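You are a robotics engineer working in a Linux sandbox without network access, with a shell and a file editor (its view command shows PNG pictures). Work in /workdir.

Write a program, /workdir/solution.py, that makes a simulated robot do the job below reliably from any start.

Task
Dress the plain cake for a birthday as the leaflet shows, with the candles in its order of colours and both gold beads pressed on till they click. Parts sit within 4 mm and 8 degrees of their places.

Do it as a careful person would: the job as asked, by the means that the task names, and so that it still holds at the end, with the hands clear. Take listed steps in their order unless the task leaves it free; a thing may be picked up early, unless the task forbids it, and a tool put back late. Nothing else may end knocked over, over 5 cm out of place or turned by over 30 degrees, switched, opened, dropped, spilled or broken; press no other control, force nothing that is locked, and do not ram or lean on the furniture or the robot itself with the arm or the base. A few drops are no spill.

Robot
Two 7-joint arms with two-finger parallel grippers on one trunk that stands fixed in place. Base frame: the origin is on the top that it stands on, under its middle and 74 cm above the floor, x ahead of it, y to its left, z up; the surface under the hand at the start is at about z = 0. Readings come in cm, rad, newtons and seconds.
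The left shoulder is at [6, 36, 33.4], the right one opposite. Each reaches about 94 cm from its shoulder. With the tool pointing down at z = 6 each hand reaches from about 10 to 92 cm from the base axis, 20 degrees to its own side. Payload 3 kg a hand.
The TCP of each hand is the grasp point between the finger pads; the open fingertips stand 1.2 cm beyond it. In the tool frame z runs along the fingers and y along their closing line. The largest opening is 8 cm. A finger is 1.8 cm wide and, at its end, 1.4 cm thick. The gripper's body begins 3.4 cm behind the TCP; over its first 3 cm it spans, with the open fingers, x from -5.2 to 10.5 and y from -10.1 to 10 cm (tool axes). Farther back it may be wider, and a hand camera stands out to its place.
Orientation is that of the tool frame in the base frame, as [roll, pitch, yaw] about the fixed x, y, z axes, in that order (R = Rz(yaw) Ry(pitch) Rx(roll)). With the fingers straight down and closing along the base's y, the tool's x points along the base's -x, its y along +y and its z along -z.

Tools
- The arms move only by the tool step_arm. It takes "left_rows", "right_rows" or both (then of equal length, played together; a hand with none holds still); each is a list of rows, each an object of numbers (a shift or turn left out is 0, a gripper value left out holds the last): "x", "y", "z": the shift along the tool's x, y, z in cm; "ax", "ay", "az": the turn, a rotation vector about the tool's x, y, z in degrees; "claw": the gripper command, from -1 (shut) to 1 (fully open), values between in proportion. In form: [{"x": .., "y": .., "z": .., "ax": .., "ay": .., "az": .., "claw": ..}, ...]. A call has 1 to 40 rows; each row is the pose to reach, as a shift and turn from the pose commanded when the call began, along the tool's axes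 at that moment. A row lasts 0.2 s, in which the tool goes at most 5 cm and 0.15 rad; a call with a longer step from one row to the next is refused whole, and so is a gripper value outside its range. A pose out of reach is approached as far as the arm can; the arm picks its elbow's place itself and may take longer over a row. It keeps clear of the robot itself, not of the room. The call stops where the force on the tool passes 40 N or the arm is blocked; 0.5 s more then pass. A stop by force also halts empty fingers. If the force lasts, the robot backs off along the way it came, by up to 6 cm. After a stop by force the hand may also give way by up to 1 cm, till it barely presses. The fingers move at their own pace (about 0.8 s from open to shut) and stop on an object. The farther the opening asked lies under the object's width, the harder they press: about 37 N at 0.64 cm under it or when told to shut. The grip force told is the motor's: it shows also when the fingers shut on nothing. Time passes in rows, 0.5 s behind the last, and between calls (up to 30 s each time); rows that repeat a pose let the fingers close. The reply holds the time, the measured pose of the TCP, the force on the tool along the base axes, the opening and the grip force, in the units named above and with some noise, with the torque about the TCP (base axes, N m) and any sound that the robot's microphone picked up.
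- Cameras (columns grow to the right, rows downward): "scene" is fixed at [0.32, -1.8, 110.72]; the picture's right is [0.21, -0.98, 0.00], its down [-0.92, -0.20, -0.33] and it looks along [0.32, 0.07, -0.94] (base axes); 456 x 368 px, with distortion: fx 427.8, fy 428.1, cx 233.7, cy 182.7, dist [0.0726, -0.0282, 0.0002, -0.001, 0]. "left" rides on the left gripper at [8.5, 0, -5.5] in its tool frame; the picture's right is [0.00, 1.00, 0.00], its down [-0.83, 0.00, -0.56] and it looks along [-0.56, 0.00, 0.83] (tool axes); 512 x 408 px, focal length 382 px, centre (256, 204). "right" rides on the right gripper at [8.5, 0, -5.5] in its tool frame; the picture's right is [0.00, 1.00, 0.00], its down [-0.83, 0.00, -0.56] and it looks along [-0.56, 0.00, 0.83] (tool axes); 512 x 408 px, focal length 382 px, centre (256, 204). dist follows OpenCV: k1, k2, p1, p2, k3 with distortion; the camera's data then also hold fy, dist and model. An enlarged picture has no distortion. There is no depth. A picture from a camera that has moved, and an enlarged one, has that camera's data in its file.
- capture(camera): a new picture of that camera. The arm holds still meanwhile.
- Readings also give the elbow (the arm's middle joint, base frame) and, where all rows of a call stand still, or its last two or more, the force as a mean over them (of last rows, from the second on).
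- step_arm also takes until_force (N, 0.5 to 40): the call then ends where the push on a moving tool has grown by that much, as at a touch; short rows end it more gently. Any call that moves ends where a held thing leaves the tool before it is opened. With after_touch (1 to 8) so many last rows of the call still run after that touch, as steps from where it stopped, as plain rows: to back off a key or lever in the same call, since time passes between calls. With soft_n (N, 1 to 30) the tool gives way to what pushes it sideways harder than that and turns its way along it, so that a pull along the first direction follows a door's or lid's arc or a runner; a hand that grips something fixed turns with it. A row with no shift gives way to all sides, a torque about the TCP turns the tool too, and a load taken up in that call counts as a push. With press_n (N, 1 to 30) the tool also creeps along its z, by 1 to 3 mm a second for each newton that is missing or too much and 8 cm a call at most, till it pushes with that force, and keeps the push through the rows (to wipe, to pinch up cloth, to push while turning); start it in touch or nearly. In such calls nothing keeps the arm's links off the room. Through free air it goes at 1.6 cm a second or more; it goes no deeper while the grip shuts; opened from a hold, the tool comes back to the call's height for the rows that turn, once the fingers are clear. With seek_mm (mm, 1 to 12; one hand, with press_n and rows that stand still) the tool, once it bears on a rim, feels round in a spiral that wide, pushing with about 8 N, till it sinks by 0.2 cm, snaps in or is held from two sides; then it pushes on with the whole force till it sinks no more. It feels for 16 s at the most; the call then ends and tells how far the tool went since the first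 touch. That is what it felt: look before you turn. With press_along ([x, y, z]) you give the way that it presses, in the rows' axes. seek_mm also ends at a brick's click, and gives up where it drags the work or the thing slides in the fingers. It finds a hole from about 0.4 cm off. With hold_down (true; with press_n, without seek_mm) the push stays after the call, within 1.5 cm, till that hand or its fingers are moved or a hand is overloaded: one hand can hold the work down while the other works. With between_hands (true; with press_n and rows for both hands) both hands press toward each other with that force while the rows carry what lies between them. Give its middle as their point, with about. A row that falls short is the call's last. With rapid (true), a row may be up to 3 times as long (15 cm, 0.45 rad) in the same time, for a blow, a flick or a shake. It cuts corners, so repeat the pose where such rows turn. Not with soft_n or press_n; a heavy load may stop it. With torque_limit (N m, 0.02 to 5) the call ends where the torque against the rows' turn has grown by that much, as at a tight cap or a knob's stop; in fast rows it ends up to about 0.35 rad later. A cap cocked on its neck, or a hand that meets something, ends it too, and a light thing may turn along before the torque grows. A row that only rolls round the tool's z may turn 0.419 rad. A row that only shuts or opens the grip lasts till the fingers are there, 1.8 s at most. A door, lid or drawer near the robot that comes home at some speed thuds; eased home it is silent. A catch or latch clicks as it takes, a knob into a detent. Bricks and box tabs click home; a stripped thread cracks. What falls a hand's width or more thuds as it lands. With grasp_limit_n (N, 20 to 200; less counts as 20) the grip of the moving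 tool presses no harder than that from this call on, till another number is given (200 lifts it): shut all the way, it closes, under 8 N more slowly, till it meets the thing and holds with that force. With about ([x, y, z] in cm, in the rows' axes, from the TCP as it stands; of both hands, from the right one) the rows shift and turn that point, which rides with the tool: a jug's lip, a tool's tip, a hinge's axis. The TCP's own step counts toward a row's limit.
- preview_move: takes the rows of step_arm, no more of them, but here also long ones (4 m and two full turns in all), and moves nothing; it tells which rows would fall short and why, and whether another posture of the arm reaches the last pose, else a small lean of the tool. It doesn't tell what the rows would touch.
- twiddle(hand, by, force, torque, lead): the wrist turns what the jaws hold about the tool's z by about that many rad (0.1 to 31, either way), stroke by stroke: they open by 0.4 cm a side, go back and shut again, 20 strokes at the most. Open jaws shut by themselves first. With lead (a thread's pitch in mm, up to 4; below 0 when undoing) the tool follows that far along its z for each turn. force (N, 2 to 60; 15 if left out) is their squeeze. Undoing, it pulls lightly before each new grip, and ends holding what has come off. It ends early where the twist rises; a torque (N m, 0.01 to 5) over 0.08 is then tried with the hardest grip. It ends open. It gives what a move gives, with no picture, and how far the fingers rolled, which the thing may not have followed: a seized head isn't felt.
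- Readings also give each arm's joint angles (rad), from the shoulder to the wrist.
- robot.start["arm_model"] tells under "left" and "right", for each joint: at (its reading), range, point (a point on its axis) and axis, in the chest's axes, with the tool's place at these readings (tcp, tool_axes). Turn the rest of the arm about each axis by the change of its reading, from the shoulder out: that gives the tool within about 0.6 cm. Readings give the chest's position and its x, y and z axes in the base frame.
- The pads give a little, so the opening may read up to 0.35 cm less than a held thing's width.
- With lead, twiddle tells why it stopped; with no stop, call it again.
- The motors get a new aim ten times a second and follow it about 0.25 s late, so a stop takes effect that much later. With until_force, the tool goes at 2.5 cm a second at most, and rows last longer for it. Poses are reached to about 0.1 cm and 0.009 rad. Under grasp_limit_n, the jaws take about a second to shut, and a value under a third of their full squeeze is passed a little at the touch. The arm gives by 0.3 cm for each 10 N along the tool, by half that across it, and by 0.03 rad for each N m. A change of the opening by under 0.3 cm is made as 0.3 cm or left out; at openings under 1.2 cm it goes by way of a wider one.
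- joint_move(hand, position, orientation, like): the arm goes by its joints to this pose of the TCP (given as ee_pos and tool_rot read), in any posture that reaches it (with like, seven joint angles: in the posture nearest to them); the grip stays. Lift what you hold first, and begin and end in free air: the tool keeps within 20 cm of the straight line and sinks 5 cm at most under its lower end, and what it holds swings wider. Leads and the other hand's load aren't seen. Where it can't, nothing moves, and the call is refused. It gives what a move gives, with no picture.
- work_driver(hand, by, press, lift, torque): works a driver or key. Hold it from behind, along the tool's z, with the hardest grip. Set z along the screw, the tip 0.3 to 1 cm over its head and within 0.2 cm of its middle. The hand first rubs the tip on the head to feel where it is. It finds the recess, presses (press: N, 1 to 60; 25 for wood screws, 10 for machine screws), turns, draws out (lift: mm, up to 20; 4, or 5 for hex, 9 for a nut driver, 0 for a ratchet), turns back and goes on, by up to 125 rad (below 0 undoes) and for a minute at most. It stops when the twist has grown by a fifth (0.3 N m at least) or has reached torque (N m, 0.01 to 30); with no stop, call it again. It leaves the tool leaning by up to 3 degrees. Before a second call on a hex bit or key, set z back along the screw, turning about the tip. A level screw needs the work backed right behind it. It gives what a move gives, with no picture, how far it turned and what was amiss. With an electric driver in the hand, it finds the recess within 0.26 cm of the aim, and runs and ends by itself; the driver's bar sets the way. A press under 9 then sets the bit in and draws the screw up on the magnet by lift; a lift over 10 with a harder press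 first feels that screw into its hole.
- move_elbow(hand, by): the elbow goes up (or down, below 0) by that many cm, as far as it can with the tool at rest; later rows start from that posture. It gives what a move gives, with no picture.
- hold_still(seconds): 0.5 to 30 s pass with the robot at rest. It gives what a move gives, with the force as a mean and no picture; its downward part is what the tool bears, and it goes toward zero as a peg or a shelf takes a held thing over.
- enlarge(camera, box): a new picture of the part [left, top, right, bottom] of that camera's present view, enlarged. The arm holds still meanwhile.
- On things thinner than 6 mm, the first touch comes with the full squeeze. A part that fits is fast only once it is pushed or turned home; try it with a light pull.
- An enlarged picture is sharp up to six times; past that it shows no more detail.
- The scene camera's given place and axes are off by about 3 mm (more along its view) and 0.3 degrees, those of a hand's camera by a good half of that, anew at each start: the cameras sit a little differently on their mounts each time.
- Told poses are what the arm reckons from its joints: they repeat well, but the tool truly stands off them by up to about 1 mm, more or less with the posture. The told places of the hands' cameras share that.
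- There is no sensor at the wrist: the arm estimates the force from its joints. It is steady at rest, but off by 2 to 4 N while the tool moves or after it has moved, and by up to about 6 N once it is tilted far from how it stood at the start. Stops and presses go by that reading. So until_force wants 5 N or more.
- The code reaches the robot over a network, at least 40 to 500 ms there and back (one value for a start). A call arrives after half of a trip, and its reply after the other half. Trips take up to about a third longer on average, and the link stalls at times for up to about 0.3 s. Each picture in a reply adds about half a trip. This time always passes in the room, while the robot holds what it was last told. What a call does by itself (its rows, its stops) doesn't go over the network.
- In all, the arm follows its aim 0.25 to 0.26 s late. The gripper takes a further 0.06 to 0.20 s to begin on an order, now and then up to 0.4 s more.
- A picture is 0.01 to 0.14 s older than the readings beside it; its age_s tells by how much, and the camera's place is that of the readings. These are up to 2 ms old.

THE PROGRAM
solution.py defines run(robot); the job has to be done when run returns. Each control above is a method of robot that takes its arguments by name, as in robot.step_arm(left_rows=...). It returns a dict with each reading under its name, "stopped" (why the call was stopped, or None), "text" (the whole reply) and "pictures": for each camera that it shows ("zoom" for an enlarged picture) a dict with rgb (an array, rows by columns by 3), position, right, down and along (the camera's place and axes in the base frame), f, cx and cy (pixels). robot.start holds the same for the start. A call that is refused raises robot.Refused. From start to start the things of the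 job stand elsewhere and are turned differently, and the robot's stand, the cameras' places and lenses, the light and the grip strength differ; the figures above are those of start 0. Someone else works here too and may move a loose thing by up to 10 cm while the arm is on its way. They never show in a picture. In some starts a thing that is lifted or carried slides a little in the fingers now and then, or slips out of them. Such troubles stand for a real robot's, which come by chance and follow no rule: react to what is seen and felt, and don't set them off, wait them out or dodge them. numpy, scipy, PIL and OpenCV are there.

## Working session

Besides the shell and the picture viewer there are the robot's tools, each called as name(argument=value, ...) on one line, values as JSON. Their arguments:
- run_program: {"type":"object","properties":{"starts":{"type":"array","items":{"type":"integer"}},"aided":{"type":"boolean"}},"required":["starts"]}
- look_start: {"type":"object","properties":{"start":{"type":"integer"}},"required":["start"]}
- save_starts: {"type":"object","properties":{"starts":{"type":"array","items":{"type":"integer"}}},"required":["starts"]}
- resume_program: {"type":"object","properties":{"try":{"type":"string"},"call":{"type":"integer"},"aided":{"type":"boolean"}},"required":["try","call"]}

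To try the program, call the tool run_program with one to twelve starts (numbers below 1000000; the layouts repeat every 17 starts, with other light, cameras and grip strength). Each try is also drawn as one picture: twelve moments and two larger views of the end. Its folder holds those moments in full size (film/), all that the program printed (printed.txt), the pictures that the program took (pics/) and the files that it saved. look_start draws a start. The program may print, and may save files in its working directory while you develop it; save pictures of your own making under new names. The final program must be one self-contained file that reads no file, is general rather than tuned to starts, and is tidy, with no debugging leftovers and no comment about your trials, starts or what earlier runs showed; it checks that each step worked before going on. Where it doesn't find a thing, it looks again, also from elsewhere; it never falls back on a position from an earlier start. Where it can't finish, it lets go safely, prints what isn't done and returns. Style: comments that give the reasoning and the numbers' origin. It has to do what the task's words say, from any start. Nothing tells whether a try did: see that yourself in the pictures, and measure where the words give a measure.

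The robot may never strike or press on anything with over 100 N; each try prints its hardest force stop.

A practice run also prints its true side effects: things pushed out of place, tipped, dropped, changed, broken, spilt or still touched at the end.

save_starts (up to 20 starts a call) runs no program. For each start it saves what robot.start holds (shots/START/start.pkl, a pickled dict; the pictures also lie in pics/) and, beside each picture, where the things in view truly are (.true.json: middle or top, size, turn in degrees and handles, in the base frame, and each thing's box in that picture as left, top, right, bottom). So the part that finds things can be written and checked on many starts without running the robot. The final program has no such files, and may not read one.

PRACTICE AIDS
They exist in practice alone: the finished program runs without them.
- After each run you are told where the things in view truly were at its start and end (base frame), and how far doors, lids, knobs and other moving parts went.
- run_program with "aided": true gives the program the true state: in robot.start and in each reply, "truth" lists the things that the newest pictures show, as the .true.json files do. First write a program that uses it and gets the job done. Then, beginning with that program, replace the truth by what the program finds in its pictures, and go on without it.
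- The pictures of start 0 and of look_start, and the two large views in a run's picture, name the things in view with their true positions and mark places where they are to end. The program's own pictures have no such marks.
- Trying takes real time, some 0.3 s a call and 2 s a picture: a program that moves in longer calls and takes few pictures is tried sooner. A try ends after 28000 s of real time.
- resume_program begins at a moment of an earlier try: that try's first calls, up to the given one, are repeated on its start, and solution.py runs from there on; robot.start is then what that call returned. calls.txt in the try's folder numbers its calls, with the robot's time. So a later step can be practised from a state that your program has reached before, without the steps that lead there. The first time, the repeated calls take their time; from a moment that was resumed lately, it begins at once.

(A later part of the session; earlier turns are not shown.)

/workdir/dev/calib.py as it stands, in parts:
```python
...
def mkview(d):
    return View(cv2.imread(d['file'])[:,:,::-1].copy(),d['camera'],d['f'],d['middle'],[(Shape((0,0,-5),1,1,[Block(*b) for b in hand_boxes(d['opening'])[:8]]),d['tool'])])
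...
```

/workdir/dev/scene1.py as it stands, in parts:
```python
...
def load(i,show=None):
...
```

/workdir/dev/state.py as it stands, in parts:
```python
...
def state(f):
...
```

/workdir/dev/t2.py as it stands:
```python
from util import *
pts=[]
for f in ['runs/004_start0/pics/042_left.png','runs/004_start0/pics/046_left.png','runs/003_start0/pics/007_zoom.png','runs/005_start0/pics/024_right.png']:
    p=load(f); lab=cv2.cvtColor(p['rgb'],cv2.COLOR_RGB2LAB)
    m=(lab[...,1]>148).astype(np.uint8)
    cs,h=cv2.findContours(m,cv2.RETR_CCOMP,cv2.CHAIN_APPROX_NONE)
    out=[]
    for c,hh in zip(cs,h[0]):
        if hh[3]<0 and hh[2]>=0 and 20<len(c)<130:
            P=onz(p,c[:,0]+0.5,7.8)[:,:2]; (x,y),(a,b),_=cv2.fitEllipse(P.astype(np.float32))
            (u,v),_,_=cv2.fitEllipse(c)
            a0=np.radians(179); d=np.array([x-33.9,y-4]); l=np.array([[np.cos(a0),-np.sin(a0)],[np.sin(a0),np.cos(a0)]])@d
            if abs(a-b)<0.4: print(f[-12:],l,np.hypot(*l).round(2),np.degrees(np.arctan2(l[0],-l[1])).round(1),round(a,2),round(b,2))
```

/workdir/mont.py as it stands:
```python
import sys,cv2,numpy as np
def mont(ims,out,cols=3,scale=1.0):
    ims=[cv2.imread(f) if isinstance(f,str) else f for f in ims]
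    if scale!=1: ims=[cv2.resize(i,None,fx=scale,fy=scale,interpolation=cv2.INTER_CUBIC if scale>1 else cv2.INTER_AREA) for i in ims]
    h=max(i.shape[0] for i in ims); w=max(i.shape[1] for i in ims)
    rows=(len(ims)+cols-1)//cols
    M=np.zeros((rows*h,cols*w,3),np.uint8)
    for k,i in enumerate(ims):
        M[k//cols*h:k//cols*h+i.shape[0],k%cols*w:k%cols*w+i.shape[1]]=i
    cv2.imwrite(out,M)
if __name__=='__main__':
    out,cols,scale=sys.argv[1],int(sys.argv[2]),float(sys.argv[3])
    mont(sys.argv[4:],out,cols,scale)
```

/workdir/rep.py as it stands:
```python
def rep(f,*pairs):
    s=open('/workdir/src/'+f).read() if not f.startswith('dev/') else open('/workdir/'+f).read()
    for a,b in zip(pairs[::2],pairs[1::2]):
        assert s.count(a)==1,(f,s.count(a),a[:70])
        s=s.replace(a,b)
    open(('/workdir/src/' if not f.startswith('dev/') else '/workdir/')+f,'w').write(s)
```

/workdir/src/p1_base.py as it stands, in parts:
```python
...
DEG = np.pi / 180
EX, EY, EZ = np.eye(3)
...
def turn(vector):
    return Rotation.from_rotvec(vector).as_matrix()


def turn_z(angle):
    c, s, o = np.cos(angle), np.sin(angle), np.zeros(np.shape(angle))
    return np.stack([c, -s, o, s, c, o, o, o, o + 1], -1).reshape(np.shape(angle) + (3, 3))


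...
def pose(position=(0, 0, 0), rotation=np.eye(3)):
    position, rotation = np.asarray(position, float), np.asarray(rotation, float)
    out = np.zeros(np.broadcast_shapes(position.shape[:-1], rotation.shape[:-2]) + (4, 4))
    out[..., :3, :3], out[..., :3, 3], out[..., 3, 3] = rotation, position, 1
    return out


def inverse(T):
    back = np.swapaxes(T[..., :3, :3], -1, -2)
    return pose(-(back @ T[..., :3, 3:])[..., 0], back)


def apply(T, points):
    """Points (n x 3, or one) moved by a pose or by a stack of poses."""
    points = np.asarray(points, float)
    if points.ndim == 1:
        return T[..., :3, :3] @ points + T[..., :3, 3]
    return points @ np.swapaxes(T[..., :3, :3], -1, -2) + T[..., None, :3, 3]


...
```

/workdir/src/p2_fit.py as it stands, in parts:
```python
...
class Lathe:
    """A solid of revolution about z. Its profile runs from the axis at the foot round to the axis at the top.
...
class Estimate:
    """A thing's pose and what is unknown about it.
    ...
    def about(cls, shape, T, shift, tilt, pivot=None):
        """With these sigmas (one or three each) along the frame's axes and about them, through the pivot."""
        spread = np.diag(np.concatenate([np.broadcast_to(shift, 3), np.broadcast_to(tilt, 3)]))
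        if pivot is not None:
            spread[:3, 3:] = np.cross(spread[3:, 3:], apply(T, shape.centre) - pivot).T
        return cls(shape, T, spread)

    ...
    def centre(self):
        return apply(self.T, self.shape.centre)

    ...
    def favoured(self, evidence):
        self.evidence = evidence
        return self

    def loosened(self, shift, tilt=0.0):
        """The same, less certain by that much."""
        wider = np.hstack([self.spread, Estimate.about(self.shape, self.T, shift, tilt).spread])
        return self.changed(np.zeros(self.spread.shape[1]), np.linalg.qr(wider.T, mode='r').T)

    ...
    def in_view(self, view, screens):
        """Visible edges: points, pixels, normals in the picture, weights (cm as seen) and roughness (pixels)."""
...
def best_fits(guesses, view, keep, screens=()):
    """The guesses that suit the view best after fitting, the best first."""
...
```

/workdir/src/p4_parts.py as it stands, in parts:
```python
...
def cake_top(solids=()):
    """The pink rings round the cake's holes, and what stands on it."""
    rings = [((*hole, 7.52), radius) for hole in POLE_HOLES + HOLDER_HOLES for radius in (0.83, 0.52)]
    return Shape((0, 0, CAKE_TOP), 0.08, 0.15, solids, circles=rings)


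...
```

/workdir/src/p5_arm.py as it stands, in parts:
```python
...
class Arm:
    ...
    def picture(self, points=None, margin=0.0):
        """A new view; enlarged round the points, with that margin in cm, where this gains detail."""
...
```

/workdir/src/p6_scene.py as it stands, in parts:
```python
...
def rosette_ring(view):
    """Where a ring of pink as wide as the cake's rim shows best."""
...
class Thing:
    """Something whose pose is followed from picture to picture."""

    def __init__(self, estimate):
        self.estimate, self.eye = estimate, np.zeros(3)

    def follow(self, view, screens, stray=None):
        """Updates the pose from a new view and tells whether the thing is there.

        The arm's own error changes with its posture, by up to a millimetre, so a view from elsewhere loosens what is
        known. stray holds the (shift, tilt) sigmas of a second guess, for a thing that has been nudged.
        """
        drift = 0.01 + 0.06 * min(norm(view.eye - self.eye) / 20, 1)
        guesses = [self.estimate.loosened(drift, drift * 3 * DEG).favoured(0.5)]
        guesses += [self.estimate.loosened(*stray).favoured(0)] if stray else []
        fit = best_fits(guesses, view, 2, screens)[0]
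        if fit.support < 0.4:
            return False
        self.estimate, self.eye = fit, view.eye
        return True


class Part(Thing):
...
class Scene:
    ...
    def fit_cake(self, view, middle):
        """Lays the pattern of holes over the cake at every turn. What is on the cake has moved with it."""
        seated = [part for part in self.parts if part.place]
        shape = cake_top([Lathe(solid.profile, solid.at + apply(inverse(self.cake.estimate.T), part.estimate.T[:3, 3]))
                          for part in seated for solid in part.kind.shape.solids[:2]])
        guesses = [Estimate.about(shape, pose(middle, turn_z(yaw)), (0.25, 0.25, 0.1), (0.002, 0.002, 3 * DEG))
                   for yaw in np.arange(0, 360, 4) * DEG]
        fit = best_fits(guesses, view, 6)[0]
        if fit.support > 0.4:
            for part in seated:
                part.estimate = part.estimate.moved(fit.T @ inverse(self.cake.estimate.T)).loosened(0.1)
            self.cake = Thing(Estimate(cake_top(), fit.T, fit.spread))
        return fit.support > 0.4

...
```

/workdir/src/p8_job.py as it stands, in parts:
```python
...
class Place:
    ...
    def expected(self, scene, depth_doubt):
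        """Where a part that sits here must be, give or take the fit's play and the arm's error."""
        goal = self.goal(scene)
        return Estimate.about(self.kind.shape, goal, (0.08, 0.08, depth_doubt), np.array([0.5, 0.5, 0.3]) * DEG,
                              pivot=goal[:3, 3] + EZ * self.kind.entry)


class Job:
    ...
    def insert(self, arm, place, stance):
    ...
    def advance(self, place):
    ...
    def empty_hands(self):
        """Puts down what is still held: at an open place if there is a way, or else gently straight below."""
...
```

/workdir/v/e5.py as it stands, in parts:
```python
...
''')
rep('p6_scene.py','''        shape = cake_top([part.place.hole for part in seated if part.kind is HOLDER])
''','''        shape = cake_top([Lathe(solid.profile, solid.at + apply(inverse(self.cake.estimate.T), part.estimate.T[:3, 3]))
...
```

```bash
cd /workdir && sed -n 1,290p src/p8_job.py
```

```text
# ---------------------------------------------------------------- the job

class Place:
    """Where one part belongs: in a hole of the cake, or on the parts that fill other places."""

    def __init__(self, name, kind, colour=None, hole=None, on=(), after=()):
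        self.name, self.kind, self.colour, self.hole, self.on = name, kind, colour or kind.colours[0], hole, on
        self.needs, self.part = [*on, *after], None

    def marks(self, scene):
        """The things whose poses fix this place."""
        return [place.part for place in self.on] or [scene.cake]

    def mouths(self, scene):
        """The points at which the part first meets what takes it."""
        if self.on:
            return np.array([apply(part.estimate.T, EZ * part.kind.shape.solids[0].high[2])
                             for part in self.marks(scene)])
        return apply(scene.cake.estimate.T, [(*self.hole, CAKE_TOP)])

    def goal(self, scene):
        mouths = self.mouths(scene)
        along = mouths[-1] - mouths[0] if len(mouths) > 1 else scene.cake.estimate.T[:3, 0]
        return pose(mouths.mean(0) - EZ * self.kind.entry, turn_z(np.arctan2(along[1], along[0])))

    def holds(self, scene, part):
        """Whether a part sits here. In its hole it slides home by itself; out of it, it leans or is over 1 cm high."""
        near = norm(part.estimate.centre - apply(self.goal(scene), self.kind.shape.centre)) < 0.6
        return near and (part.clicked if self.kind is BEAD else angle_between(part.estimate.T[:3, 2], EZ) < 8 * DEG)

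    def expected(self, scene, depth_doubt):
        """Where a part that sits here must be, give or take the fit's play and the arm's error."""
        goal = self.goal(scene)
        return Estimate.about(self.kind.shape, goal, (0.08, 0.08, depth_doubt), np.array([0.5, 0.5, 0.3]) * DEG,
                              pivot=goal[:3, 3] + EZ * self.kind.entry)


class Job:
    # Places on the table to look down on. The first three show its middle and both sides; the rest, its fringes.
    OUTLOOKS = [np.array((x, y, 0.0)) for x, y in ((36, 0), (36, -30), (36, 30), (22, -12), (22, 12), (48, -42),
                                                   (48, 42), (24, -54), (24, 54), (44, 0))]
    ROUNDS = 14     # steps (picks, hand-overs, tries to place) that one part may take

    def __init__(self, robot):
        self.arms = {side: Arm(robot, side) for side in SHOULDER}
        self.scene, self.places, self.shunned = Scene(), [], []
        self.last_seen, self.cake_in_doubt = None, False

    # ------------------------------------------------------------ getting about

    def travel(self, arm, joints, make_room=True):
        """Takes an arm through free air; the other one first gets out of its way."""
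        other = self.arms[OTHER[arm.side]]
        if make_room:
            self.travel(other, parked_joints(other.side), make_room=False)
        if np.abs(arm.joints - joints).max() < 0.03:
            return
        for tries_left in range(5, -1, -1):
            try:
                for stop in Router(arm, joints, self.scene.world() + other.body()).stops():
                    arm.swing(stop)
                    self.check_load(arm)
                break
            except Refusal:
                if not tries_left or np.array_equal(arm.barred[-1], joints):
                    raise
        arm.rest()
        self.check_load(arm)

    def check_load(self, arm):
        """If the part has slipped out, it is noted as lying somewhere below the hand."""
        if arm.has_lost():
            part = arm.let_go(arm.grip.opening)
            self.lose(part, part.estimate.centre)
            raise Trouble(f'the {part.kind.name} slipped out of the hand')

    def lose(self, part, near):
        self.scene.parts = [other for other in self.scene.parts if other is not part]
        self.last_seen = self.scene.surface(near)

    def go_look(self, target, distance, slants, facing=None, without=None):
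        """Brings a free hand's camera to look at a target, and returns that arm."""
        free = [arm for arm in self.arms.values() if not arm.part]
        arm, joints = viewpoint(free, self.scene.world(without), target, distance, slants, facing)
        self.travel(arm, joints)
        return arm

    # ------------------------------------------------------------ finding things

    def find_leaflet(self):
        """Finds the leaflet, which stands at the back of the table, and returns the candles' colours in its order."""
        for y in (0, 20, -20, 40, -40):
            arm = self.go_look(np.array([42, y, 27.0]), 30, (42, 35), facing=np.pi)
            view = arm.picture()
            arm.calibrate(view)
            guesses = [Estimate.about(LEAFLET, pose((x, y + dy, 0.8), turn_z((yaw - 90) * DEG) @ turn(EX * LEAFLET_LEAN)),
                                      (1, 2.5, 0.1), (0.005, 0.005, 2 * DEG))
                       for x in range(40, 59, 3) for dy in (-16, -8, 0, 8, 16) for yaw in (-8, -4, 0, 4, 8)]
            self.scene.leaflet = fit = best_fits(guesses, view, 6)[0]
            drawn = apply(fit.T, DRAWN_CANDLES)
            if fit.support > 0.35 and view.shows(view.project(drawn), 20).all():
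                view = arm.picture(drawn, 8)
                fit = fit.loosened(0.1).fitted([view])
                stroke = np.outer(np.linspace(-0.5, 0.5, 11), EY)
                readings = []
                # The strokes are 4 mm wide, so a few sideways shifts are tried and the clearest reading is kept.
                for shift in np.linspace(-0.2, 0.2, 9):
                    seen = np.array([tint_at(view, apply(fit.T, at + stroke + EX * shift)) for at in DRAWN_CANDLES])
                    match = (seen - seen.mean(0)) @ unit([TINTS[colour] for colour in CANDLE_COLOURS]).T
                    order = linear_sum_assignment(-match)[1]
                    readings.append((match[range(5), order].min(), [CANDLE_COLOURS[i] for i in order]))
                clarity, order = max(readings)
                if clarity > 0.1:
                    return order
            self.scene.leaflet = None
        raise Trouble('the leaflet could not be read')

    def look_for_cake(self, arm, view):
        middle = rosette_ring(view)
        return self.scene.fit_cake(arm.picture([middle + EZ * CAKE_TOP], 9), middle)

    def find_cake_again(self):
        for place in [self.scene.cake.estimate.centre] + self.OUTLOOKS[:3]:
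            arm = self.go_look(place, 50, (0, 15, 30))
            if self.look_for_cake(arm, arm.picture()):
                return
        raise Trouble('the cake cannot be found')

    def find_board(self, near):
        arm = self.go_look(near, 50, (0, 10, 20))
        for T, half in patches(arm.picture(), 'teal', 0.8, 1):
            if half.min() > 11 and norm(T[:2, 3] - near[:2]) < 20:
                if board := self.scene.fit_board(arm.picture([T[:3, 3]], 16), T):
                    # What stands in a rack shows best from the side.
                    slots, T = apply(self.scene.boards[board], board.slots) + EZ * 5, self.scene.boards[board]
                    arm = self.go_look(slots.mean(0), 38, (30, 20, 40, 10), np.arctan2(-T[1, 1], -T[0, 1]))
                    return self.scene.take_stock(arm.picture(slots, 7), board)

    def find_tray(self, near):
        arm = self.go_look(near, 45, (0, 10, 20))
        for T, half in patches(arm.picture(), 'blue', TRAY_TOP, 3)[:1]:
            self.scene.fit_tray(arm.picture([T[:3, 3] + EZ * TRAY_TOP], 11), T)

    def survey(self):
        """Finds the cake, the tray and the boards with what stands in their racks."""
        for count, place in enumerate(self.OUTLOOKS):
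            if count >= 3 and self.scene.cake and len(self.scene.boards) == len(BOARDS):
                return
            arm = self.go_look(place, 55, (0, 10, 20))
            view = arm.picture()
            arm.calibrate(view)
            if not self.scene.cake:
                self.look_for_cake(arm, view)
            for T, half in patches(view, 'teal', 0.8, 1):
                if half.min() > 5 and all(norm(T[:3, 3] - known[:3, 3]) > 16 for known in self.scene.boards.values()):
                    self.find_board(T[:3, 3])
            for T, half in patches(view, 'blue', TRAY_TOP, 3)[:1] if self.scene.tray is None else ():
                self.find_tray(T[:3, 3])
        if not self.scene.cake:
            raise Trouble('the cake cannot be found')

    def missing(self):
        """The kind and colour of each part that the job needs and whose whereabouts are not known."""
        wanted = [(place.kind, place.colour) for place in self.places]
        for part in self.scene.parts + [arm.part for arm in self.arms.values() if arm.part]:
            if (part.kind, part.colour) in wanted:
                wanted.remove((part.kind, part.colour))
        return wanted

    def search(self, outlooks, cake_weight):
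        """Looks down from one place after another till no loose part is missing."""
        for place, height, slants in outlooks:
            if not self.missing():
                return
            try:
                arm = self.go_look(place, height, slants)
            except Trouble:
                continue
            view = arm.picture()
            for colour in dict.fromkeys(colour for _, colour in self.missing()):
                for spot in itertools.islice(self.scene.spots(view, colour, cake_weight), 8):
                    kinds = dict.fromkeys(kind for kind, wanted in self.missing() if wanted == colour)
                    if not kinds:
                        break
                    self.examine(arm, spot, kinds, colour)

    def examine(self, arm, spot, kinds, colour):
        view = arm.picture([spot + EZ], 2.5 * max(kind.shape.reach for kind in kinds))
        fit, kind = max(((self.scene.identify(view, kind, spot)[0], kind) for kind in kinds),
                        key=lambda entry: entry[0].evidence)
        if fit.support > 0.5 and fit.evidence > 1.5 and not self.scene.is_taken(fit.centre):
            self.scene.parts.append(Part(kind, colour, fit))

    def search_everywhere(self, near=None):
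        """The cake is full of gleams and pink, so it is searched only near where a part was lost, or late."""
        if near is not None:
            self.search([(near, 42, (0, 10, 20)), (near, 36, (35, 25))], 0.3)
        self.search([(place, 55, (0, 10, 20)) for place in self.OUTLOOKS[2::-1] + self.OUTLOOKS[3:5]], 0)
        self.search([(place, 50, (10, 0, 20)) for place in self.OUTLOOKS], 0.3)

    def study(self, part):
        """Makes sure how a loose part lies: from above, then aslant till one reading stands out."""
        kind, centre = part.kind, part.estimate.centre
        distance = 20 + 1.5 * kind.shape.reach
        arm = self.go_look(centre, distance, (0, 10, 20, 30), without=part)
        view = arm.picture([centre], kind.shape.reach + 2.5)
        rivals = self.scene.identify(view, kind, self.scene.surface(centre), part)
        for turned in (0, 2, -2) if rivals[0].support > 0.45 else ():
            T = rivals[0].T
            # A banner is looked at from its flat side, anything else from its foot's.
            side = -T[:3, 2] if kind.round else T[:3, 1] * np.sign(T[:3, 1] @ (view.eye - rivals[0].centre + EX))
            facing = np.arctan2(side[1], side[0]) + turned if turned or np.hypot(*side[:2]) > 0.4 else None
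            arm = self.go_look(rivals[0].centre, distance, (40, 30, 50, 20), facing, part)
            view = arm.picture([rivals[0].centre], kind.shape.reach + 1.5)
            rivals = best_fits([rival.loosened(0.12, 2 * DEG) for rival in rivals], view, 5, self.scene.screens(part))
            unlike = [rival for rival in rivals if angle_between(rival.T[:3, 2], rivals[0].T[:3, 2]) > 15 * DEG
                      and (kind.round or abs(rival.T[:3, 2] @ rivals[0].T[:3, 2]) < 0.9)]
            if rivals[0].support > 0.5 and all(rivals[0].evidence > rival.evidence + 1 for rival in unlike):
                break
        if rivals[0].support < 0.45 or self.scene.is_taken(rivals[0].centre, part):
            self.lose(part, centre)
            raise Trouble(f'the {kind.name} is no longer where it was')
        part.estimate, part.eye = self.scene.settled(rivals[0], kind), view.eye
        if kind is BANNER and not reads_upright(view, part.estimate):
            part.estimate.T = part.estimate.T @ pose(2 * kind.shape.centre, turn_y(np.pi))

    # ------------------------------------------------------------ handling a part

    def pick(self, part, place):
        if not part.racked:
            self.study(part)
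        if place.holds(self.scene, part):
            place.part, part.place = part, place
            return
        if part.clicked:
            raise Trouble('it is fast on a pole that is out of place')
        kind = part.kind
        part.origin = part.estimate.T
        part.crowded = elbow_room(self.scene.world(part), part.estimate.centre[None])[0] < 7
        planner = Planner(self.scene, part, place.goal(self.scene), self.shunned)
        # A part that is hemmed in gets a rough grip only at the second time of asking; its neighbours may go first.
        plan = planner.picking() or (part.failures > 1 and planner.rough_picking())
        if not plan:
            raise Trouble(f'there is no way to take the {kind.name}')
        side, grip, stance = plan
        arm = self.arms[side]
        self.travel(arm, stance.joints)
        arm.open_to(grip.opening)
        try:
            for above, stray in ((stance.rise, NUDGED), (0, None)):
                view = arm.picture(apply(part.estimate.T, kind.shape.box), 1)
                if not part.follow(view, self.scene.screens(part), stray):
                    if part.racked:
                        self.lose(part, part.estimate.centre)
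                    raise Trouble(f'the {kind.name} has moved')
                target = aim(stance.tool, kind, part.estimate.T, grip.held)
                self.keep_to_plan(arm, target, stance, grip.opening, part)
                arm.reach(shifted(target, EZ * above))
            arm.shut_on(part, grip)
            part.racked = False
            self.scene.parts.remove(part)
        except Trouble:
            self.shunned.append((side, stance.tool))
            arm.open_to(grip.opening)
            raise
        finally:
            arm.withdraw(stance)
        self.check_load(arm)

    def keep_to_plan(self, arm, target, stance, opening, part=None):
        """A corrected pose may differ a little from the planned one, as long as the hand still has room."""
        shift = norm(target[:3, 3] - stance.tool[:3, 3])
        twist = Rotation.from_matrix(target[:3, :3].T @ stance.tool[:3, :3]).magnitude()
        tips, rest = self.scene.world(part).hand_room(shifted(target, EZ * 0.15)[None], opening, 1)[:, 0]
        if shift > 1 or twist > 12 * DEG or tips <= 0 or rest < -0.05:
            raise Trouble(f'the {arm.side} hand needs a new plan')

    def see_load(self, arm, view, screens):
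        """Measures how the part sits in the fingers now; it may have slid or turned between the pads."""
        self.check_load(arm)
        pivot, held = EZ * 0.3, arm.held
        guesses = [held.loosened(0.01, 0.1 * DEG).favoured(0.5)]
        for angle in (-20, -10, 0, 10, 20):
            T = pose(pivot, turn_y(angle * DEG)) @ shifted(held.T, -pivot)
            guesses.append(Estimate.about(held.shape, T, (0.3, 0.02, 0.3), np.array([0.5, 5, 0.5]) * DEG, pivot))
        fit = best_fits([guess.moved(arm.tool) for guess in guesses], view, 4, screens)[0]
        if fit.support > 0.35:
            arm.held = fit.moved(inverse(arm.tool))
        return fit.support > 0.35
```

```bash
cd /workdir && sed -n 290,545p src/p8_job.py; cat dev/hooks.py
```

```text
    def hand_over(self, giver, meeting):
        taker, part, grip = self.arms[OTHER[giver.side]], giver.part, meeting.grip
        self.travel(giver, meeting.giver)
        taker.open_to(grip.opening)
        self.travel(taker, meeting.taker, make_room=False)
        giver.rest()
        self.check_load(giver)
        part.estimate, start = giver.held.moved(giver.tool).loosened(0.1), taker.tool
        try:
            for short, stray in ((2, (0.4, 8 * DEG)), (0, None)):
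                view = taker.picture(apply(part.estimate.T, part.kind.shape.box), 1)
                if not part.follow(view, [giver.screen()], stray):
                    raise Trouble(f'the {part.kind.name} is not to be seen in the other hand')
                giver.held = part.estimate.moved(inverse(giver.tool))
                target = aim(start, part.kind, part.estimate.T, grip.held)
                if hand_world(giver.tool, giver.opening).hand_room(target[None], grip.opening, 1).min() <= 0:
                    raise Trouble('the hands need a new plan')
                taker.reach(target @ pose(-EZ * short), guard=12)
            taker.shut_on(part, grip)
        except Trouble:
            taker.open_to(grip.opening)
            taker.glide(start)
            giver.rest()
            raise
        giver.let_go(giver.grip.opening)
        giver.glide(giver.tool @ pose(-EZ * BACK), 1.0)
        self.travel(giver, parked_joints(giver.side), make_room=False)

    def lay_down(self, arm, stance):
        self.travel(arm, stance.joints)
        # The guard ends the way down if the part meets the table early.
        arm.reach(shifted(stance.tool, EZ * stance.rise))
        arm.glide(stance.tool, 0.2, guard=6)
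        self.check_load(arm)
        self.scene.parts.append(arm.let_go(for_leaving(arm.grip).opening))
        arm.withdraw(stance)

    def look_ahead(self, arm, place, marks, stray=None):
        """Measures the held part, and the things that fix its place, in one picture. Tells whether they are there."""
        shape = place.kind.shape
        points = np.vstack([place.mouths(self.scene), apply(arm.tool @ arm.held.T, shape.box)])
        view = arm.picture(points, 1.5) if place.on else arm.picture()
        if not self.see_load(arm, view, self.scene.screens()):
            raise Trouble(f'the {place.kind.name} is not to be seen in the hand')
        return all([mark.follow(view, self.scene.screens(mark) + [(shape, arm.tool @ arm.held.T)], stray)
                    for mark in marks])

    def sight_place(self, arm, place, stance):
        """Finds a place exactly, from high enough for the held part not to hide it."""
        for under in place.on:
            under.part.estimate = under.expected(self.scene, 0.03)
        # A slanting camera may have to come lower to show the place at all.
        if not arm.outlook().shows(arm.outlook().project(place.mouths(self.scene)), 40).all():
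            arm.reach(shifted(stance.tool, EZ * stance.rise))
        start, asides = arm.tool, [0]
        if place.kind is BANNER:
            # The camera looks along the banner, which hides the poles unless the hand steps aside.
            world = self.scene.world()
            asides = [y for y in (3.5, -3.5) if world.hand_room((start @ pose(EY * y))[None], 1, 2).min() > 1] or [0]
        for y, stray in zip(asides, (NUDGED, None)):
            if y:
                arm.reach(start @ pose(EY * y))
            if not self.look_ahead(arm, place, place.marks(self.scene), stray) and stray:
                self.cake_in_doubt = True
                raise Trouble('its place is not where it was')

    def line_up(self, arm, place, stance):
        """Brings the part to 4 mm over its place. Returns the tool's pose at home."""
        kind = place.kind
        self.sight_place(arm, place, stance)
        # One camera tells least well how far off the part is, so a second and third try allow for that either way.
        ahead = unit((arm.tool @ MOUNT)[:3, 2] * (1, 1, 0)) * (0, 0.15, -0.15)[arm.setbacks - 1]
        for count, gap in enumerate((2.0, 0.4, 0.4, 0.4)):
            if count > 1:
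                self.look_ahead(arm, place, [] if place.on else place.marks(self.scene))
            home = shifted(aim(stance.tool, kind, place.goal(self.scene), arm.held.T), ahead)
            self.keep_to_plan(arm, home, stance, for_leaving(arm.grip).opening)
            over = shifted(home, EZ * (kind.entry + gap))
            miss = (over - arm.tool) @ arm.held.T[:, 3]
            if count > 1 and norm(miss[:2]) < 0.05 and abs(miss[2]) < 0.2:
                break
            arm.reach(over, 1.0)
        return home

    def press_bead(self, arm, home):
        """Pushes the bead down its pole a millimetre at a time till it clicks, which takes 25 N at the most."""
        idle, start, clicks, pushed = arm.force[2], arm.tool, arm.clicks, 0
        while arm.clicks == clicks and arm.force[2] - idle < 32 and pushed < 3.0:
            step = 0.12 if arm.force[2] - idle > 4 or arm.tool[2, 3] < home[2, 3] + 0.6 else 0.25
            arm.glide(shifted(arm.tool, -EZ * step))
            pushed += step
            # A push that builds up while the bead is still high means that it sits on the pole's end.
            if arm.force[2] - idle > 8 and arm.tool[2, 3] > home[2, 3] + BEAD.entry - 0.3:
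                break
        # Pressed all the way down, it is home even if the click was not heard.
        bottomed = arm.force[2] - idle >= 32 and abs(arm.tool[2, 3] - home[2, 3]) < 0.25
        # The arm is a spring: it is eased back before the fingers open.
        arm.rise(max(pushed - (start[2, 3] - arm.tool[2, 3]), 0))
        return bottomed or arm.clicks > clicks

    def push_home(self, arm, kind, home):
        """Lowers a loosely fitting part, the first bit slowly. Once it is well in, it may slide the rest by itself."""
        for left, step, guard in ((kind.entry - 0.5, 0.08, 6), (0.3 if kind is BANNER else 0.08, 0.25, 8)):
            if arm.glide(shifted(home, EZ * left), step, guard)['stopped']:
                break
        return arm.tool[2, 3] - home[2, 3] < 0.5 * kind.entry

    def insert(self, arm, place, stance):
        self.travel(arm, stance.joints)
        kind, part = place.kind, arm.part
        try:
            home = self.line_up(arm, place, stance)
            went_in = self.press_bead(arm, home) if kind is BEAD else self.push_home(arm, kind, home)
            # A part that has slipped out this close to its place may well have slid into it.
            if not went_in and not arm.has_lost():
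                raise Trouble('it did not go in')
            part.clicked = went_in and kind is BEAD
            self.scene.parts.append(arm.let_go(for_leaving(arm.grip).opening))
        finally:
            arm.withdraw(stance)
        view = arm.picture(apply(place.goal(self.scene), kind.shape.box), 1.5)
        if not self.sits(view, part, place) and not part.clicked:
            raise Trouble('it is not seen to sit right')
        place.part, part.place = part, place

    def sits(self, view, part, place):
        part.estimate = place.expected(self.scene, 0.2)
        return part.follow(view, self.scene.screens(part), (0.4, 3 * DEG)) and place.holds(self.scene, part)

    def fill(self, place):
        """Gets one place filled, deciding anew after each step from what is known then."""
        self.shunned = []
        for _ in range(self.ROUNDS):
            try:
                self.advance(place)
            except Trouble as trouble:
                print(f'{place.name}: {trouble}')
            if place.part:
                return
        self.empty_hands()

    def advance(self, place):
        for arm in self.arms.values():
            if arm.part:
                arm.rest()
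                self.check_load(arm)
        if self.cake_in_doubt:
            self.cake_in_doubt = False
            self.find_cake_again()
        arm = next((arm for arm in self.arms.values() if arm.part), None)
        if arm is None:
            for board, T in list(self.scene.boards.items()):
                if board.kind is place.kind and (place.kind, place.colour) in self.missing():
                    self.find_board(T[:3, 3])
            if (place.kind, place.colour) in self.missing():
                self.search_everywhere(self.last_seen)
            parts = [part for part in self.scene.parts
                     if not part.place and (part.kind, part.colour) == (place.kind, place.colour)]
            if not parts:
                raise Trouble('it cannot be found')
            goal = place.goal(self.scene)[:3, 3]
            part = min(parts, key=lambda part: norm(part.estimate.centre - goal) + 8 * part.failures)
            part.failures += 1
            return self.pick(part, place)
        planner = Planner(self.scene, arm.part, place.goal(self.scene), self.shunned)
        grip = arm.grip._replace(held=arm.held.T)
        arm.setbacks += 1
        if arm.setbacks <= 3 and (stance := planner.placing(arm.side, grip)):
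            self.shunned.append((arm.side, stance.tool))
            self.insert(arm, place, stance)
        elif arm.setbacks <= 3 and (meeting := planner.handing_over(arm.side, grip)):
            self.hand_over(arm, meeting)
        elif stance := planner.laying_down(arm.side, grip) or planner.laying_down(arm.side, grip, anyhow=True):
            self.lay_down(arm, stance)
        else:
            raise Trouble('there is no way on with this grip')

    def empty_hands(self):
        """Puts down what is still held: at an open place if there is a way, or else gently straight below."""
        for arm in self.arms.values():
            if arm.part:
                planner = Planner(self.scene, arm.part, None, [])
                with contextlib.suppress(Trouble):
                    if stance := planner.laying_down(arm.side, arm.grip._replace(held=arm.held.T), anyhow=True):
                        self.lay_down(arm, stance)
            if arm.part:
                drop = arm.tool[2, 3] - self.scene.surface(arm.tool[:3, 3])[2]
                arm.glide(shifted(arm.tool, -EZ * drop), 1.0, guard=6)
                self.scene.parts.append(arm.let_go(arm.grip.opening))
                arm.rise(10)

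    # ------------------------------------------------------------ the whole

    def lay_out(self, colours):
        """The places in the leaflet's order. The arc is filled from its middle, where fingers have the least room."""
        poles = [Place(f'{side} pole', POLE, hole=hole) for side, hole in zip(('left', 'right'), POLE_HOLES)]
        banner = Place('banner', BANNER, on=poles)
        beads = [Place(f'bead on the {pole.name}', BEAD, on=[pole], after=[banner]) for pole in poles]
        holders = [Place(f'holder {i + 1}', HOLDER, hole=hole) for i, hole in enumerate(HOLDER_HOLES)]
        candles = [Place(f'{colour} candle', CANDLE, colour, on=[holder]) for colour, holder in zip(colours, holders)]
        self.places = [*poles, banner, *beads] + [row[i] for row in (holders, candles) for i in (2, 1, 3, 0, 4)]

    def inspect(self):
        """Looks at the work from up to four sides. A part that none of them shows in its place is to be done again."""
        doubtful = [place for place in self.places if place.part]
        for facing in (np.pi, 2, -2, None):
            if not doubtful:
                return
            middle = self.scene.cake.estimate.centre + EZ * 5
            arm = self.go_look(middle, 34, (45, 35, 55), facing)
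            view = arm.picture([middle], 12)
            doubtful = [place for place in doubtful if not self.sits(view, place.part, place)]
            if len(doubtful) > len(self.places) / 2:
                self.find_cake_again()
        # What carries a part that is seen to sit right must sit right itself.
        for place in doubtful[::-1]:
            if not any(place in other.needs and other.part for other in self.places):
                place.part.place = None
                place.part = None

    def dress_cake(self):
        for arm in self.arms.values():
            arm.rise(14)
        self.lay_out(self.find_leaflet())
        self.survey()
        self.search_everywhere()
        for _ in range(3):
            for place in self.places:
                if not place.part and all(other.part for other in place.needs):
                    self.fill(place)
            self.inspect()
            if all(place.part for place in self.places):
                return

    def finish(self):
        """Lets go of everything, clears the hands and tells what is not done."""
        with contextlib.suppress(Trouble):
            self.empty_hands()
        for arm in self.arms.values():
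            with contextlib.suppress(Trouble):
                self.travel(arm, parked_joints(arm.side), make_room=False)
        undone = [place.name for place in self.places if not place.part] if self.places else ['everything']
        print('Not done: ' + ', '.join(undone) if undone else 'The cake is dressed.')


def run(robot):
    job = Job(robot)
    try:
        job.dress_cake()
    except Trouble as trouble:
        print('Stopped:', trouble)
    finally:
        job.finish()
# ---- DEV HOOKS
import time as _time, pickle as _pickle, traceback as _tb, sys as _sys
np.set_printoptions(precision=2, suppress=True, linewidth=200)
class _D: t=0; n=0; rec=[]; f=None; depth=0; truth=[]; quiet=False
def _log(*a):
    if _D.f is None: _D.f=open('log.txt','w')
    print('%4d %5.0f %4.0f'%(_D.n,_D.t,_time.process_time()),' '*_D.depth+' '.join(str(x) for x in a),file=_D.f,flush=True)
class _Rec:
    def __init__(s,robot):
        s.robot,s.Refused,s.start=robot,robot.Refused,robot.start
        _D.rec.append(('start',{},robot.start))
    def __getattr__(s,name):
        def call(**k):
            _D.n+=1
            try: r=getattr(s.robot,name)(**k)
            except s.Refused as e:
                _D.rec.append((name,k,str(e))); _log('REFUSED',name,e); raise
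            _D.t=r.get('time',_D.t)
            if r.get('truth'): _D.truth=r['truth']
            if r.get('stopped'): _log('STOPPED',name,r['stopped'])
            for l in r['text'].split('\n'):
                if 'heard' in l: _log('HEARD',l)
            _D.rec.append((name,k,{**r,'pictures':{c:{**p,'rgb':None} for c,p in r.get('pictures',{}).items()}}))
            return r
        return call
def _est(e): return '%s t%.0f s%.2f e%.1f'%(e.centre,angle_between(e.T[:3,2],EZ)/DEG,e.support,e.evidence)
def _err(e):
    c=[t for t in _D.truth if 'centre' in t]
    if not c: return ''
    t=min(c,key=lambda t:norm(np.array(t['centre'])-e.centre)); d=e.centre-t['centre']
    return 'err %s t%s'%(d,t.get('tilt')) if norm(d)<3 else 'err ?'
def _wrap(cls,name,before=None,after=None):
    f=getattr(cls,name)
    def g(*a,**k):
        if before: _log(name,before(*a,**k)); _D.depth+=1
        try: r=f(*a,**k)
        except Trouble as e:
            if not getattr(e,'logged',0): _log('TROUBLE in',name,e); e.logged=1
            raise
        finally:
            if before: _D.depth-=1
        if after: _log(name,'->',after(r,*a,**k))
        return r
    setattr(cls,name,g)
def _tilt(T): return '%s p%.0f y%.0f'%(T[:3,3].round(1),angle_between(T[:3,2],-EZ)/DEG,np.arctan2(-T[1,0],-T[0,0])/DEG)
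_wrap(Job,'fill',lambda s,p:'===== '+p.name)
_wrap(Job,'find_leaflet',lambda s:'',lambda r,s:(r,_est(s.scene.leaflet)))
_wrap(Job,'survey',lambda s:'',lambda r,s:(_est(s.scene.cake.estimate),len(s.scene.boards),[p.colour for p in s.scene.parts]))
_wrap(Job,'examine',None,lambda r,s,arm,spot,k,c:'%s %s %s'%(c,spot,[_est(p.estimate) for p in s.scene.parts[-1:] if norm((p.estimate.centre-spot)[:2])<3]))
_wrap(Job,'study',lambda s,p:p.kind.name+' '+_est(p.estimate),lambda r,s,p:_est(p.estimate)+' '+_err(p.estimate))
_wrap(Job,'inspect',lambda s:'')
_wrap(Job,'pick',lambda s,p,pl:p.kind.name)
_wrap(Job,'go_look',None,lambda r,*a,**k:r.side+' '+_tilt(r.tool))
_wrap(Job,'see_load',None,lambda r,s,arm,*a:'%s s%.2f d%s a%.1f %s'%(r,arm.held.support,arm.held.centre-apply(arm.grip.held,arm.held.shape.centre),angle_between(arm.held.T[:3,2],arm.grip.held[:3,2])/DEG,_err(arm.held.moved(arm.tool))))
_wrap(Job,'hand_over',lambda s,g,m:g.side)
_wrap(Job,'lay_down',lambda s,a,st:a.side+' '+_tilt(st.tool))
_wrap(Job,'insert',lambda s,a,p,st:a.side+' '+_tilt(st.tool))
_wrap(Job,'press_bead',None,lambda r,s,arm,home:(r,arm.tool[2,3]-home[2,3]))
_wrap(Job,'push_home',None,lambda r,s,arm,k,home:(r,(arm.tool-home)[:3,3],arm.force))
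_wrap(Job,'sits',None,lambda r,s,v,p,pl:(pl.name,r,_est(p.estimate),p.estimate.centre-apply(pl.goal(s.scene),p.kind.shape.centre),_err(p.estimate)))
_wrap(Planner,'picking',None,lambda r,s:r and '%s %s held %s a%.0f rise %s'%(r[0],_tilt(r[2].tool),r[1].held[:3,3],angle_between(r[1].held[:3,2],-EZ)/DEG,r[2].away))
_wrap(Arm,'shut_on',None,lambda r,s,p,g:'%.2f of %.2f'%(s.opening,g.width))
_follow=Thing.follow
def _f(s,view,*a,**k):
    c=s.estimate.centre; r=_follow(s,view,*a,**k)
    _log('follow',getattr(getattr(s,'kind',0),'name','cake'),r,'d',s.estimate.centre-c,_est(s.estimate),_err(s.estimate) if hasattr(s,'kind') else ''); return r
Thing.follow=_f
_run=run
def run(robot):
    try: (globals().get('probe') or _run)(_Rec(robot))
    except Exception: _log(_tb.format_exc()); print(_tb.format_exc()[-500:])
    finally:
        _log('END')
        if not _D.quiet: _pickle.dump(_D.rec,open('rec.pkl','wb'))
```

```bash
cd /workdir && cat v/t2.py; cat dev/state.py; cat dev/pic.py; ls runs | tail -5; cat rep.py build.py
```

```text
import sys; sys.path.insert(0,'/workdir/dev')
from state import *
job=state('028'); sc=job.scene; part=sc.parts[-1]; pl=[p for p in job.places if p.name=='yellow candle'][0]
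T0=part.estimate.T
for d in ((0,0,0),(3,0,0),(6,0,0),(10,0,0),(10,-10,0)):
    part.estimate.T=shifted(T0,d); part.origin=part.estimate.T; t=time.time()
    P=Planner(sc,part,pl.goal(sc),[]); g=CANDLE.grips
    S=Stances(P.world,CANDLE,CANDLE.squared(sc.grounded(part)),g,1.5)
    r=P.picking(); rr=r or P.rough_picking()
    print(d,{s:int(np.isfinite(c).sum()) for s,c in S.costs.items()},bool(r),bool(rr),'%.1fs'%(time.time()-t),{s:S.best(s) is not None for s in SHOULDER})
from replay import records,filled
V=pickle.load(open('/workdir/data/V028_start0.pkl','rb'))
from calib import mkview
v=[mkview(d) for d in V if d['call'] in (1588,1589)]
for nm in ('blue candle','purple candle','holder 4'):
    q=[p for p in job.places if p.name==nm][0]
    if nm=='blue candle':
        h=q.on[0]; h.part=Part(HOLDER,'white',h.expected(sc,.1)); h.part.place=h; sc.parts.append(h.part)
    if not q.part: q.part=Part(q.kind,q.colour,q.expected(sc,.1)); q.part.place=q; sc.parts.append(q.part)
t=time.time(); m=rosette_ring(v[0]); print(m,sc.cake.estimate.T[:3]); print(sc.fit_cake(v[1],m),sc.cake.estimate.T[:3],time.time()-t)
from lib import *
KINDS={k.name:k for k in (POLE,BANNER,BEAD,HOLDER,CANDLE)}
def state(f):
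    d=pickle.load(open('/workdir/data/state%s.pkl'%f,'rb')); sc=Scene()
    sc.leaflet=Estimate.about(LEAFLET,d['leaflet'],.1,.01); sc.cake=Thing(Estimate.about(cake_top(),d['cake'],.1,.01)); sc.tray=d['tray']
    sc.boards=dict(zip(BOARDS,d['boards'])); job=Job.__new__(Job); job.scene=sc; job.lay_out(CANDLE_COLOURS)
    for k,c,T,r,pl in d['parts']:
        p=Part(KINDS[k],c,Estimate.about(KINDS[k].shape,T,.1,.01),r); sc.parts.append(p)
        for q in job.places:
            if q.name==pl: q.part,p.place=p,q
    return job
"""python3 dev/pic.py RUN call call ... -> v/p.png"""
import sys; sys.path.insert(0,'/workdir')
from dev.replay import *
rec=records(sys.argv[1]); ims=[]
for c in sys.argv[2:]:
    c=int(c)
    for p in rec[c][2]['pictures'].values():
        im=cv2.imread(p['file']); k=(3 if len(sys.argv)>6 else 2)
        im=cv2.resize(im,(1280//k,1020//k),interpolation=cv2.INTER_AREA); cv2.putText(im,str(c),(4,16),0,0.6,(0,0,255),2); ims.append(im)
while len(ims)%k: ims.append(0*ims[0])
cv2.imwrite('/workdir/v/p.png',np.vstack([np.hstack(ims[i:i+k]) for i in range(0,len(ims),k)]))
024_start0
025_start0
026_start0
027_start0
028_start0
def rep(f,*pairs):
    s=open('/workdir/src/'+f).read() if not f.startswith('dev/') else open('/workdir/'+f).read()
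    for a,b in zip(pairs[::2],pairs[1::2]):
        assert s.count(a)==1,(f,s.count(a),a[:70])
        s=s.replace(a,b)
    open(('/workdir/src/' if not f.startswith('dev/') else '/workdir/')+f,'w').write(s)
import sys,glob
s=''.join(open(f).read() for f in sorted(glob.glob('/workdir/src/p*.py')))
if 'dev' in sys.argv: s+='\n\n'+open('/workdir/dev/hooks.py').read()
for a in sys.argv[1:]:
    if a.endswith('.py'): s+='\n\n'+open(a).read()
compile(s,'solution.py','exec')
open('/workdir/solution.py','w').write(s); print(s.count('\n'),'lines')
```

```bash
cd /workdir && cat > v/e1.py <<'E'
import sys; sys.path.insert(0,'/workdir')
from rep import rep
rep('p6_scene.py','''    """Something whose pose is followed from picture to picture."""

    def __init__(self, estimate):
        self.estimate, self.eye = estimate, np.zeros(3)
''','''    """Something whose pose is followed from picture to picture. sway tells about which axes it can turn."""

    def __init__(self, estimate, sway=np.ones(3)):
        self.estimate, self.sway, self.eye = estimate, sway, np.zeros(3)
''','''        guesses = [self.estimate.loosened(drift, drift * 3 * DEG).favoured(0.5)]
        guesses += [self.estimate.loosened(*stray).favoured(0)] if stray else []
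''','''        guesses = [self.estimate.loosened(drift, drift * 3 * DEG * self.sway).favoured(0.5)]
        guesses += [self.estimate.loosened(stray[0], stray[1] * self.sway).favoured(0)] if stray else []
''','self.cake = Thing(Estimate(cake_top(), fit.T, fit.spread))','self.cake = Thing(Estimate(cake_top(), fit.T, fit.spread), sway=EZ)')
E
python3 v/e1.py; cat > v/t2.py <<'E'
import sys; sys.path.insert(0,'/workdir/dev')
from state import *
job=state('028'); sc=job.scene
print([(p.kind.name,p.place and p.place.name,p.estimate.centre.round(1)) for p in sc.parts])
V=pickle.load(open('/workdir/data/V028_start0.pkl','rb'))
from calib import mkview
print([d['call'] for d in V if 1560<d['call']<1640])
v=[mkview(d) for d in V if d['call'] in (1588,1589)]
cv2.imwrite('/workdir/v/p.png',np.hstack([cv2.resize(x.rgb[...,::-1],(640,510)) for x in v]))
E
python3 v/t2.py
```

```text
[('holder', None, array([29.3, 48.9,  1.9])), ('pole', 'left pole', array([40. ,  0.3, 12.7])), ('pole', 'right pole', array([27.8,  0.3, 12.7])), ('banner', 'banner', array([33.9,  0.3, 17.6])), ('bead', 'bead on the left pole', array([40. ,  0.4, 20.2])), ('bead', 'bead on the right pole', array([27.7,  0.3, 20.2])), ('holder', 'holder 3', array([33.9, 10.2,  7.2])), ('holder', 'holder 2', array([37.5,  9. ,  7.2])), ('holder', 'holder 1', array([39.9,  5.9,  7.2])), ('holder', 'holder 5', array([27.9,  5.7,  7.3])), ('candle', 'green candle', array([33.8, 10.1, 11.8])), ('candle', None, array([38.8, 36. ,  4.5])), ('candle', None, array([38.8, 31.5,  4.5])), ('candle', None, array([38.8, 27. ,  4.5])), ('candle', None, array([11.1, -6. ,  0.6]))]
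[1564, 1567, 1571, 1573, 1581, 1588, 1589, 1595, 1602, 1603, 1609, 1626, 1630]
```

View /workdir/v/p.png

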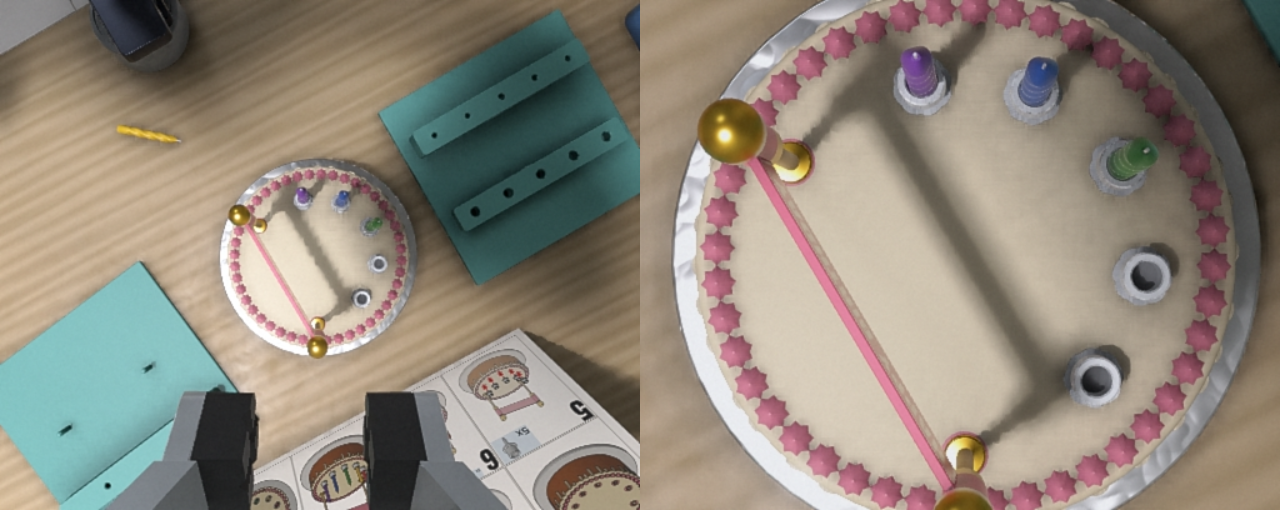

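```bash
cd /workdir && cat > v/t2.py <<'E'
import sys; sys.path.insert(0,'/workdir/dev')
from state import *
import lib
job=state('028'); sc=job.scene
V=pickle.load(open('/workdir/data/V028_start0.pkl','rb'))
from calib import mkview
v=[mkview(d) for d in V if d['call'] in (1588,1589)]
T=sc.cake.estimate.T; T=pose(T[:3,3]*(1,1,0),turn_z(np.arctan2(T[1,0],T[0,0]))); sc.cake=Thing(Estimate.about(cake_top(),T,.1,.01),EZ)
sc.parts=[]
for q in job.places:
    if q.name in ('red candle','yellow candle'): continue
    q.part=Part(q.kind,q.colour,q.expected(sc,.1)); q.part.place=q; sc.parts.append(q.part)
t=time.time(); m=rosette_ring(v[0]); print(m,sc.cake.estimate.T[:3])
seated=sc.parts
shape = cake_top([Lathe(solid.profile, solid.at + apply(inverse(sc.cake.estimate.T), part.estimate.T[:3, 3]))
                          for part in seated for solid in part.kind.shape.solids[:2]])
guesses = [Estimate.about(shape, pose(m, turn_z(yaw)), (0.25, 0.25, 0.1), (0.002, 0.002, 3 * DEG))
                   for yaw in np.arange(0, 360, 4) * DEG]
fits=best_fits(guesses,v[1],6)
for f in fits: print(f.centre,np.arctan2(f.T[1,0],f.T[0,0])/DEG,f.support,f.evidence,f.exposed)
print(time.time()-t)
im=v[1].rgb[...,::-1].copy(); im=cv2.resize(im,None,fx=2,fy=2)
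for p in fits[0].in_view(v[1],[])[1]: cv2.circle(im,tuple(np.round(p*2+.5).astype(int).tolist()),1,(0,255,0),-1)
cv2.imwrite('/workdir/v/p.png',im)
E
python3 v/t2.py
```

```text
[33.937  4.098  0.   ] [[-1.     0.015  0.    33.877]
 [-0.015 -1.     0.     4.095]
 [ 0.     0.     1.    -0.   ]]
[34.013  4.18   7.481] -179.44674997707742 0.45102894607443134 6.790302789600759 137.04866231203232
[34.004  4.184  7.491] 143.5961039589585 0.2772697856276157 -17.381817301572617 140.371418178639
[34.026  4.202  7.484] -142.32210500511314 0.27371488650021353 -18.609603572983886 142.15356057046054
[34.017  4.202  7.485] -142.40583973798624 0.2720078337373251 -18.65525945970284 142.5077725846094
[34.076  4.416  7.504] -177.5832265330296 0.25290951606339096 -21.94465339057865 138.77509899933605
[33.636  4.247  7.5  ] 176.97916980515552 0.17524193680680147 -32.66158052714577 139.40079260637594
2.394918203353882
```

```bash
cd /workdir && cat > v/e1.py <<'E'
import sys; sys.path.insert(0,'/workdir')
from rep import rep
rep('p6_scene.py','''        if fit.support > 0.4:
            for part in seated:''','''        if fit.support > 0.34:
            for part in seated:''','''sway=EZ)
        return fit.support > 0.4''','''sway=EZ)
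        return fit.support > 0.34''')
rep('p8_job.py','''        self.shunned = []
        for _ in range(self.ROUNDS):
            try:
                self.advance(place)
            except Trouble as trouble:
                print(f'{place.name}: {trouble}')
            if place.part:
                return
        self.empty_hands()
''','''        self.shunned, troubles = [], []
        for _ in range(self.ROUNDS):
            try:
                self.advance(place)
                troubles.clear()
            except Trouble as trouble:
                print(f'{place.name}: {trouble}')
                troubles.append(str(trouble))
            # The same trouble five times running will not go away; it may once other parts are out of the way.
            if place.part or troubles[-5:].count(troubles and troubles[-1]) == 5:
                break
        self.empty_hands()
''')
E
python3 v/e1.py; python3 build.py dev
```

```text
2384 lines
```

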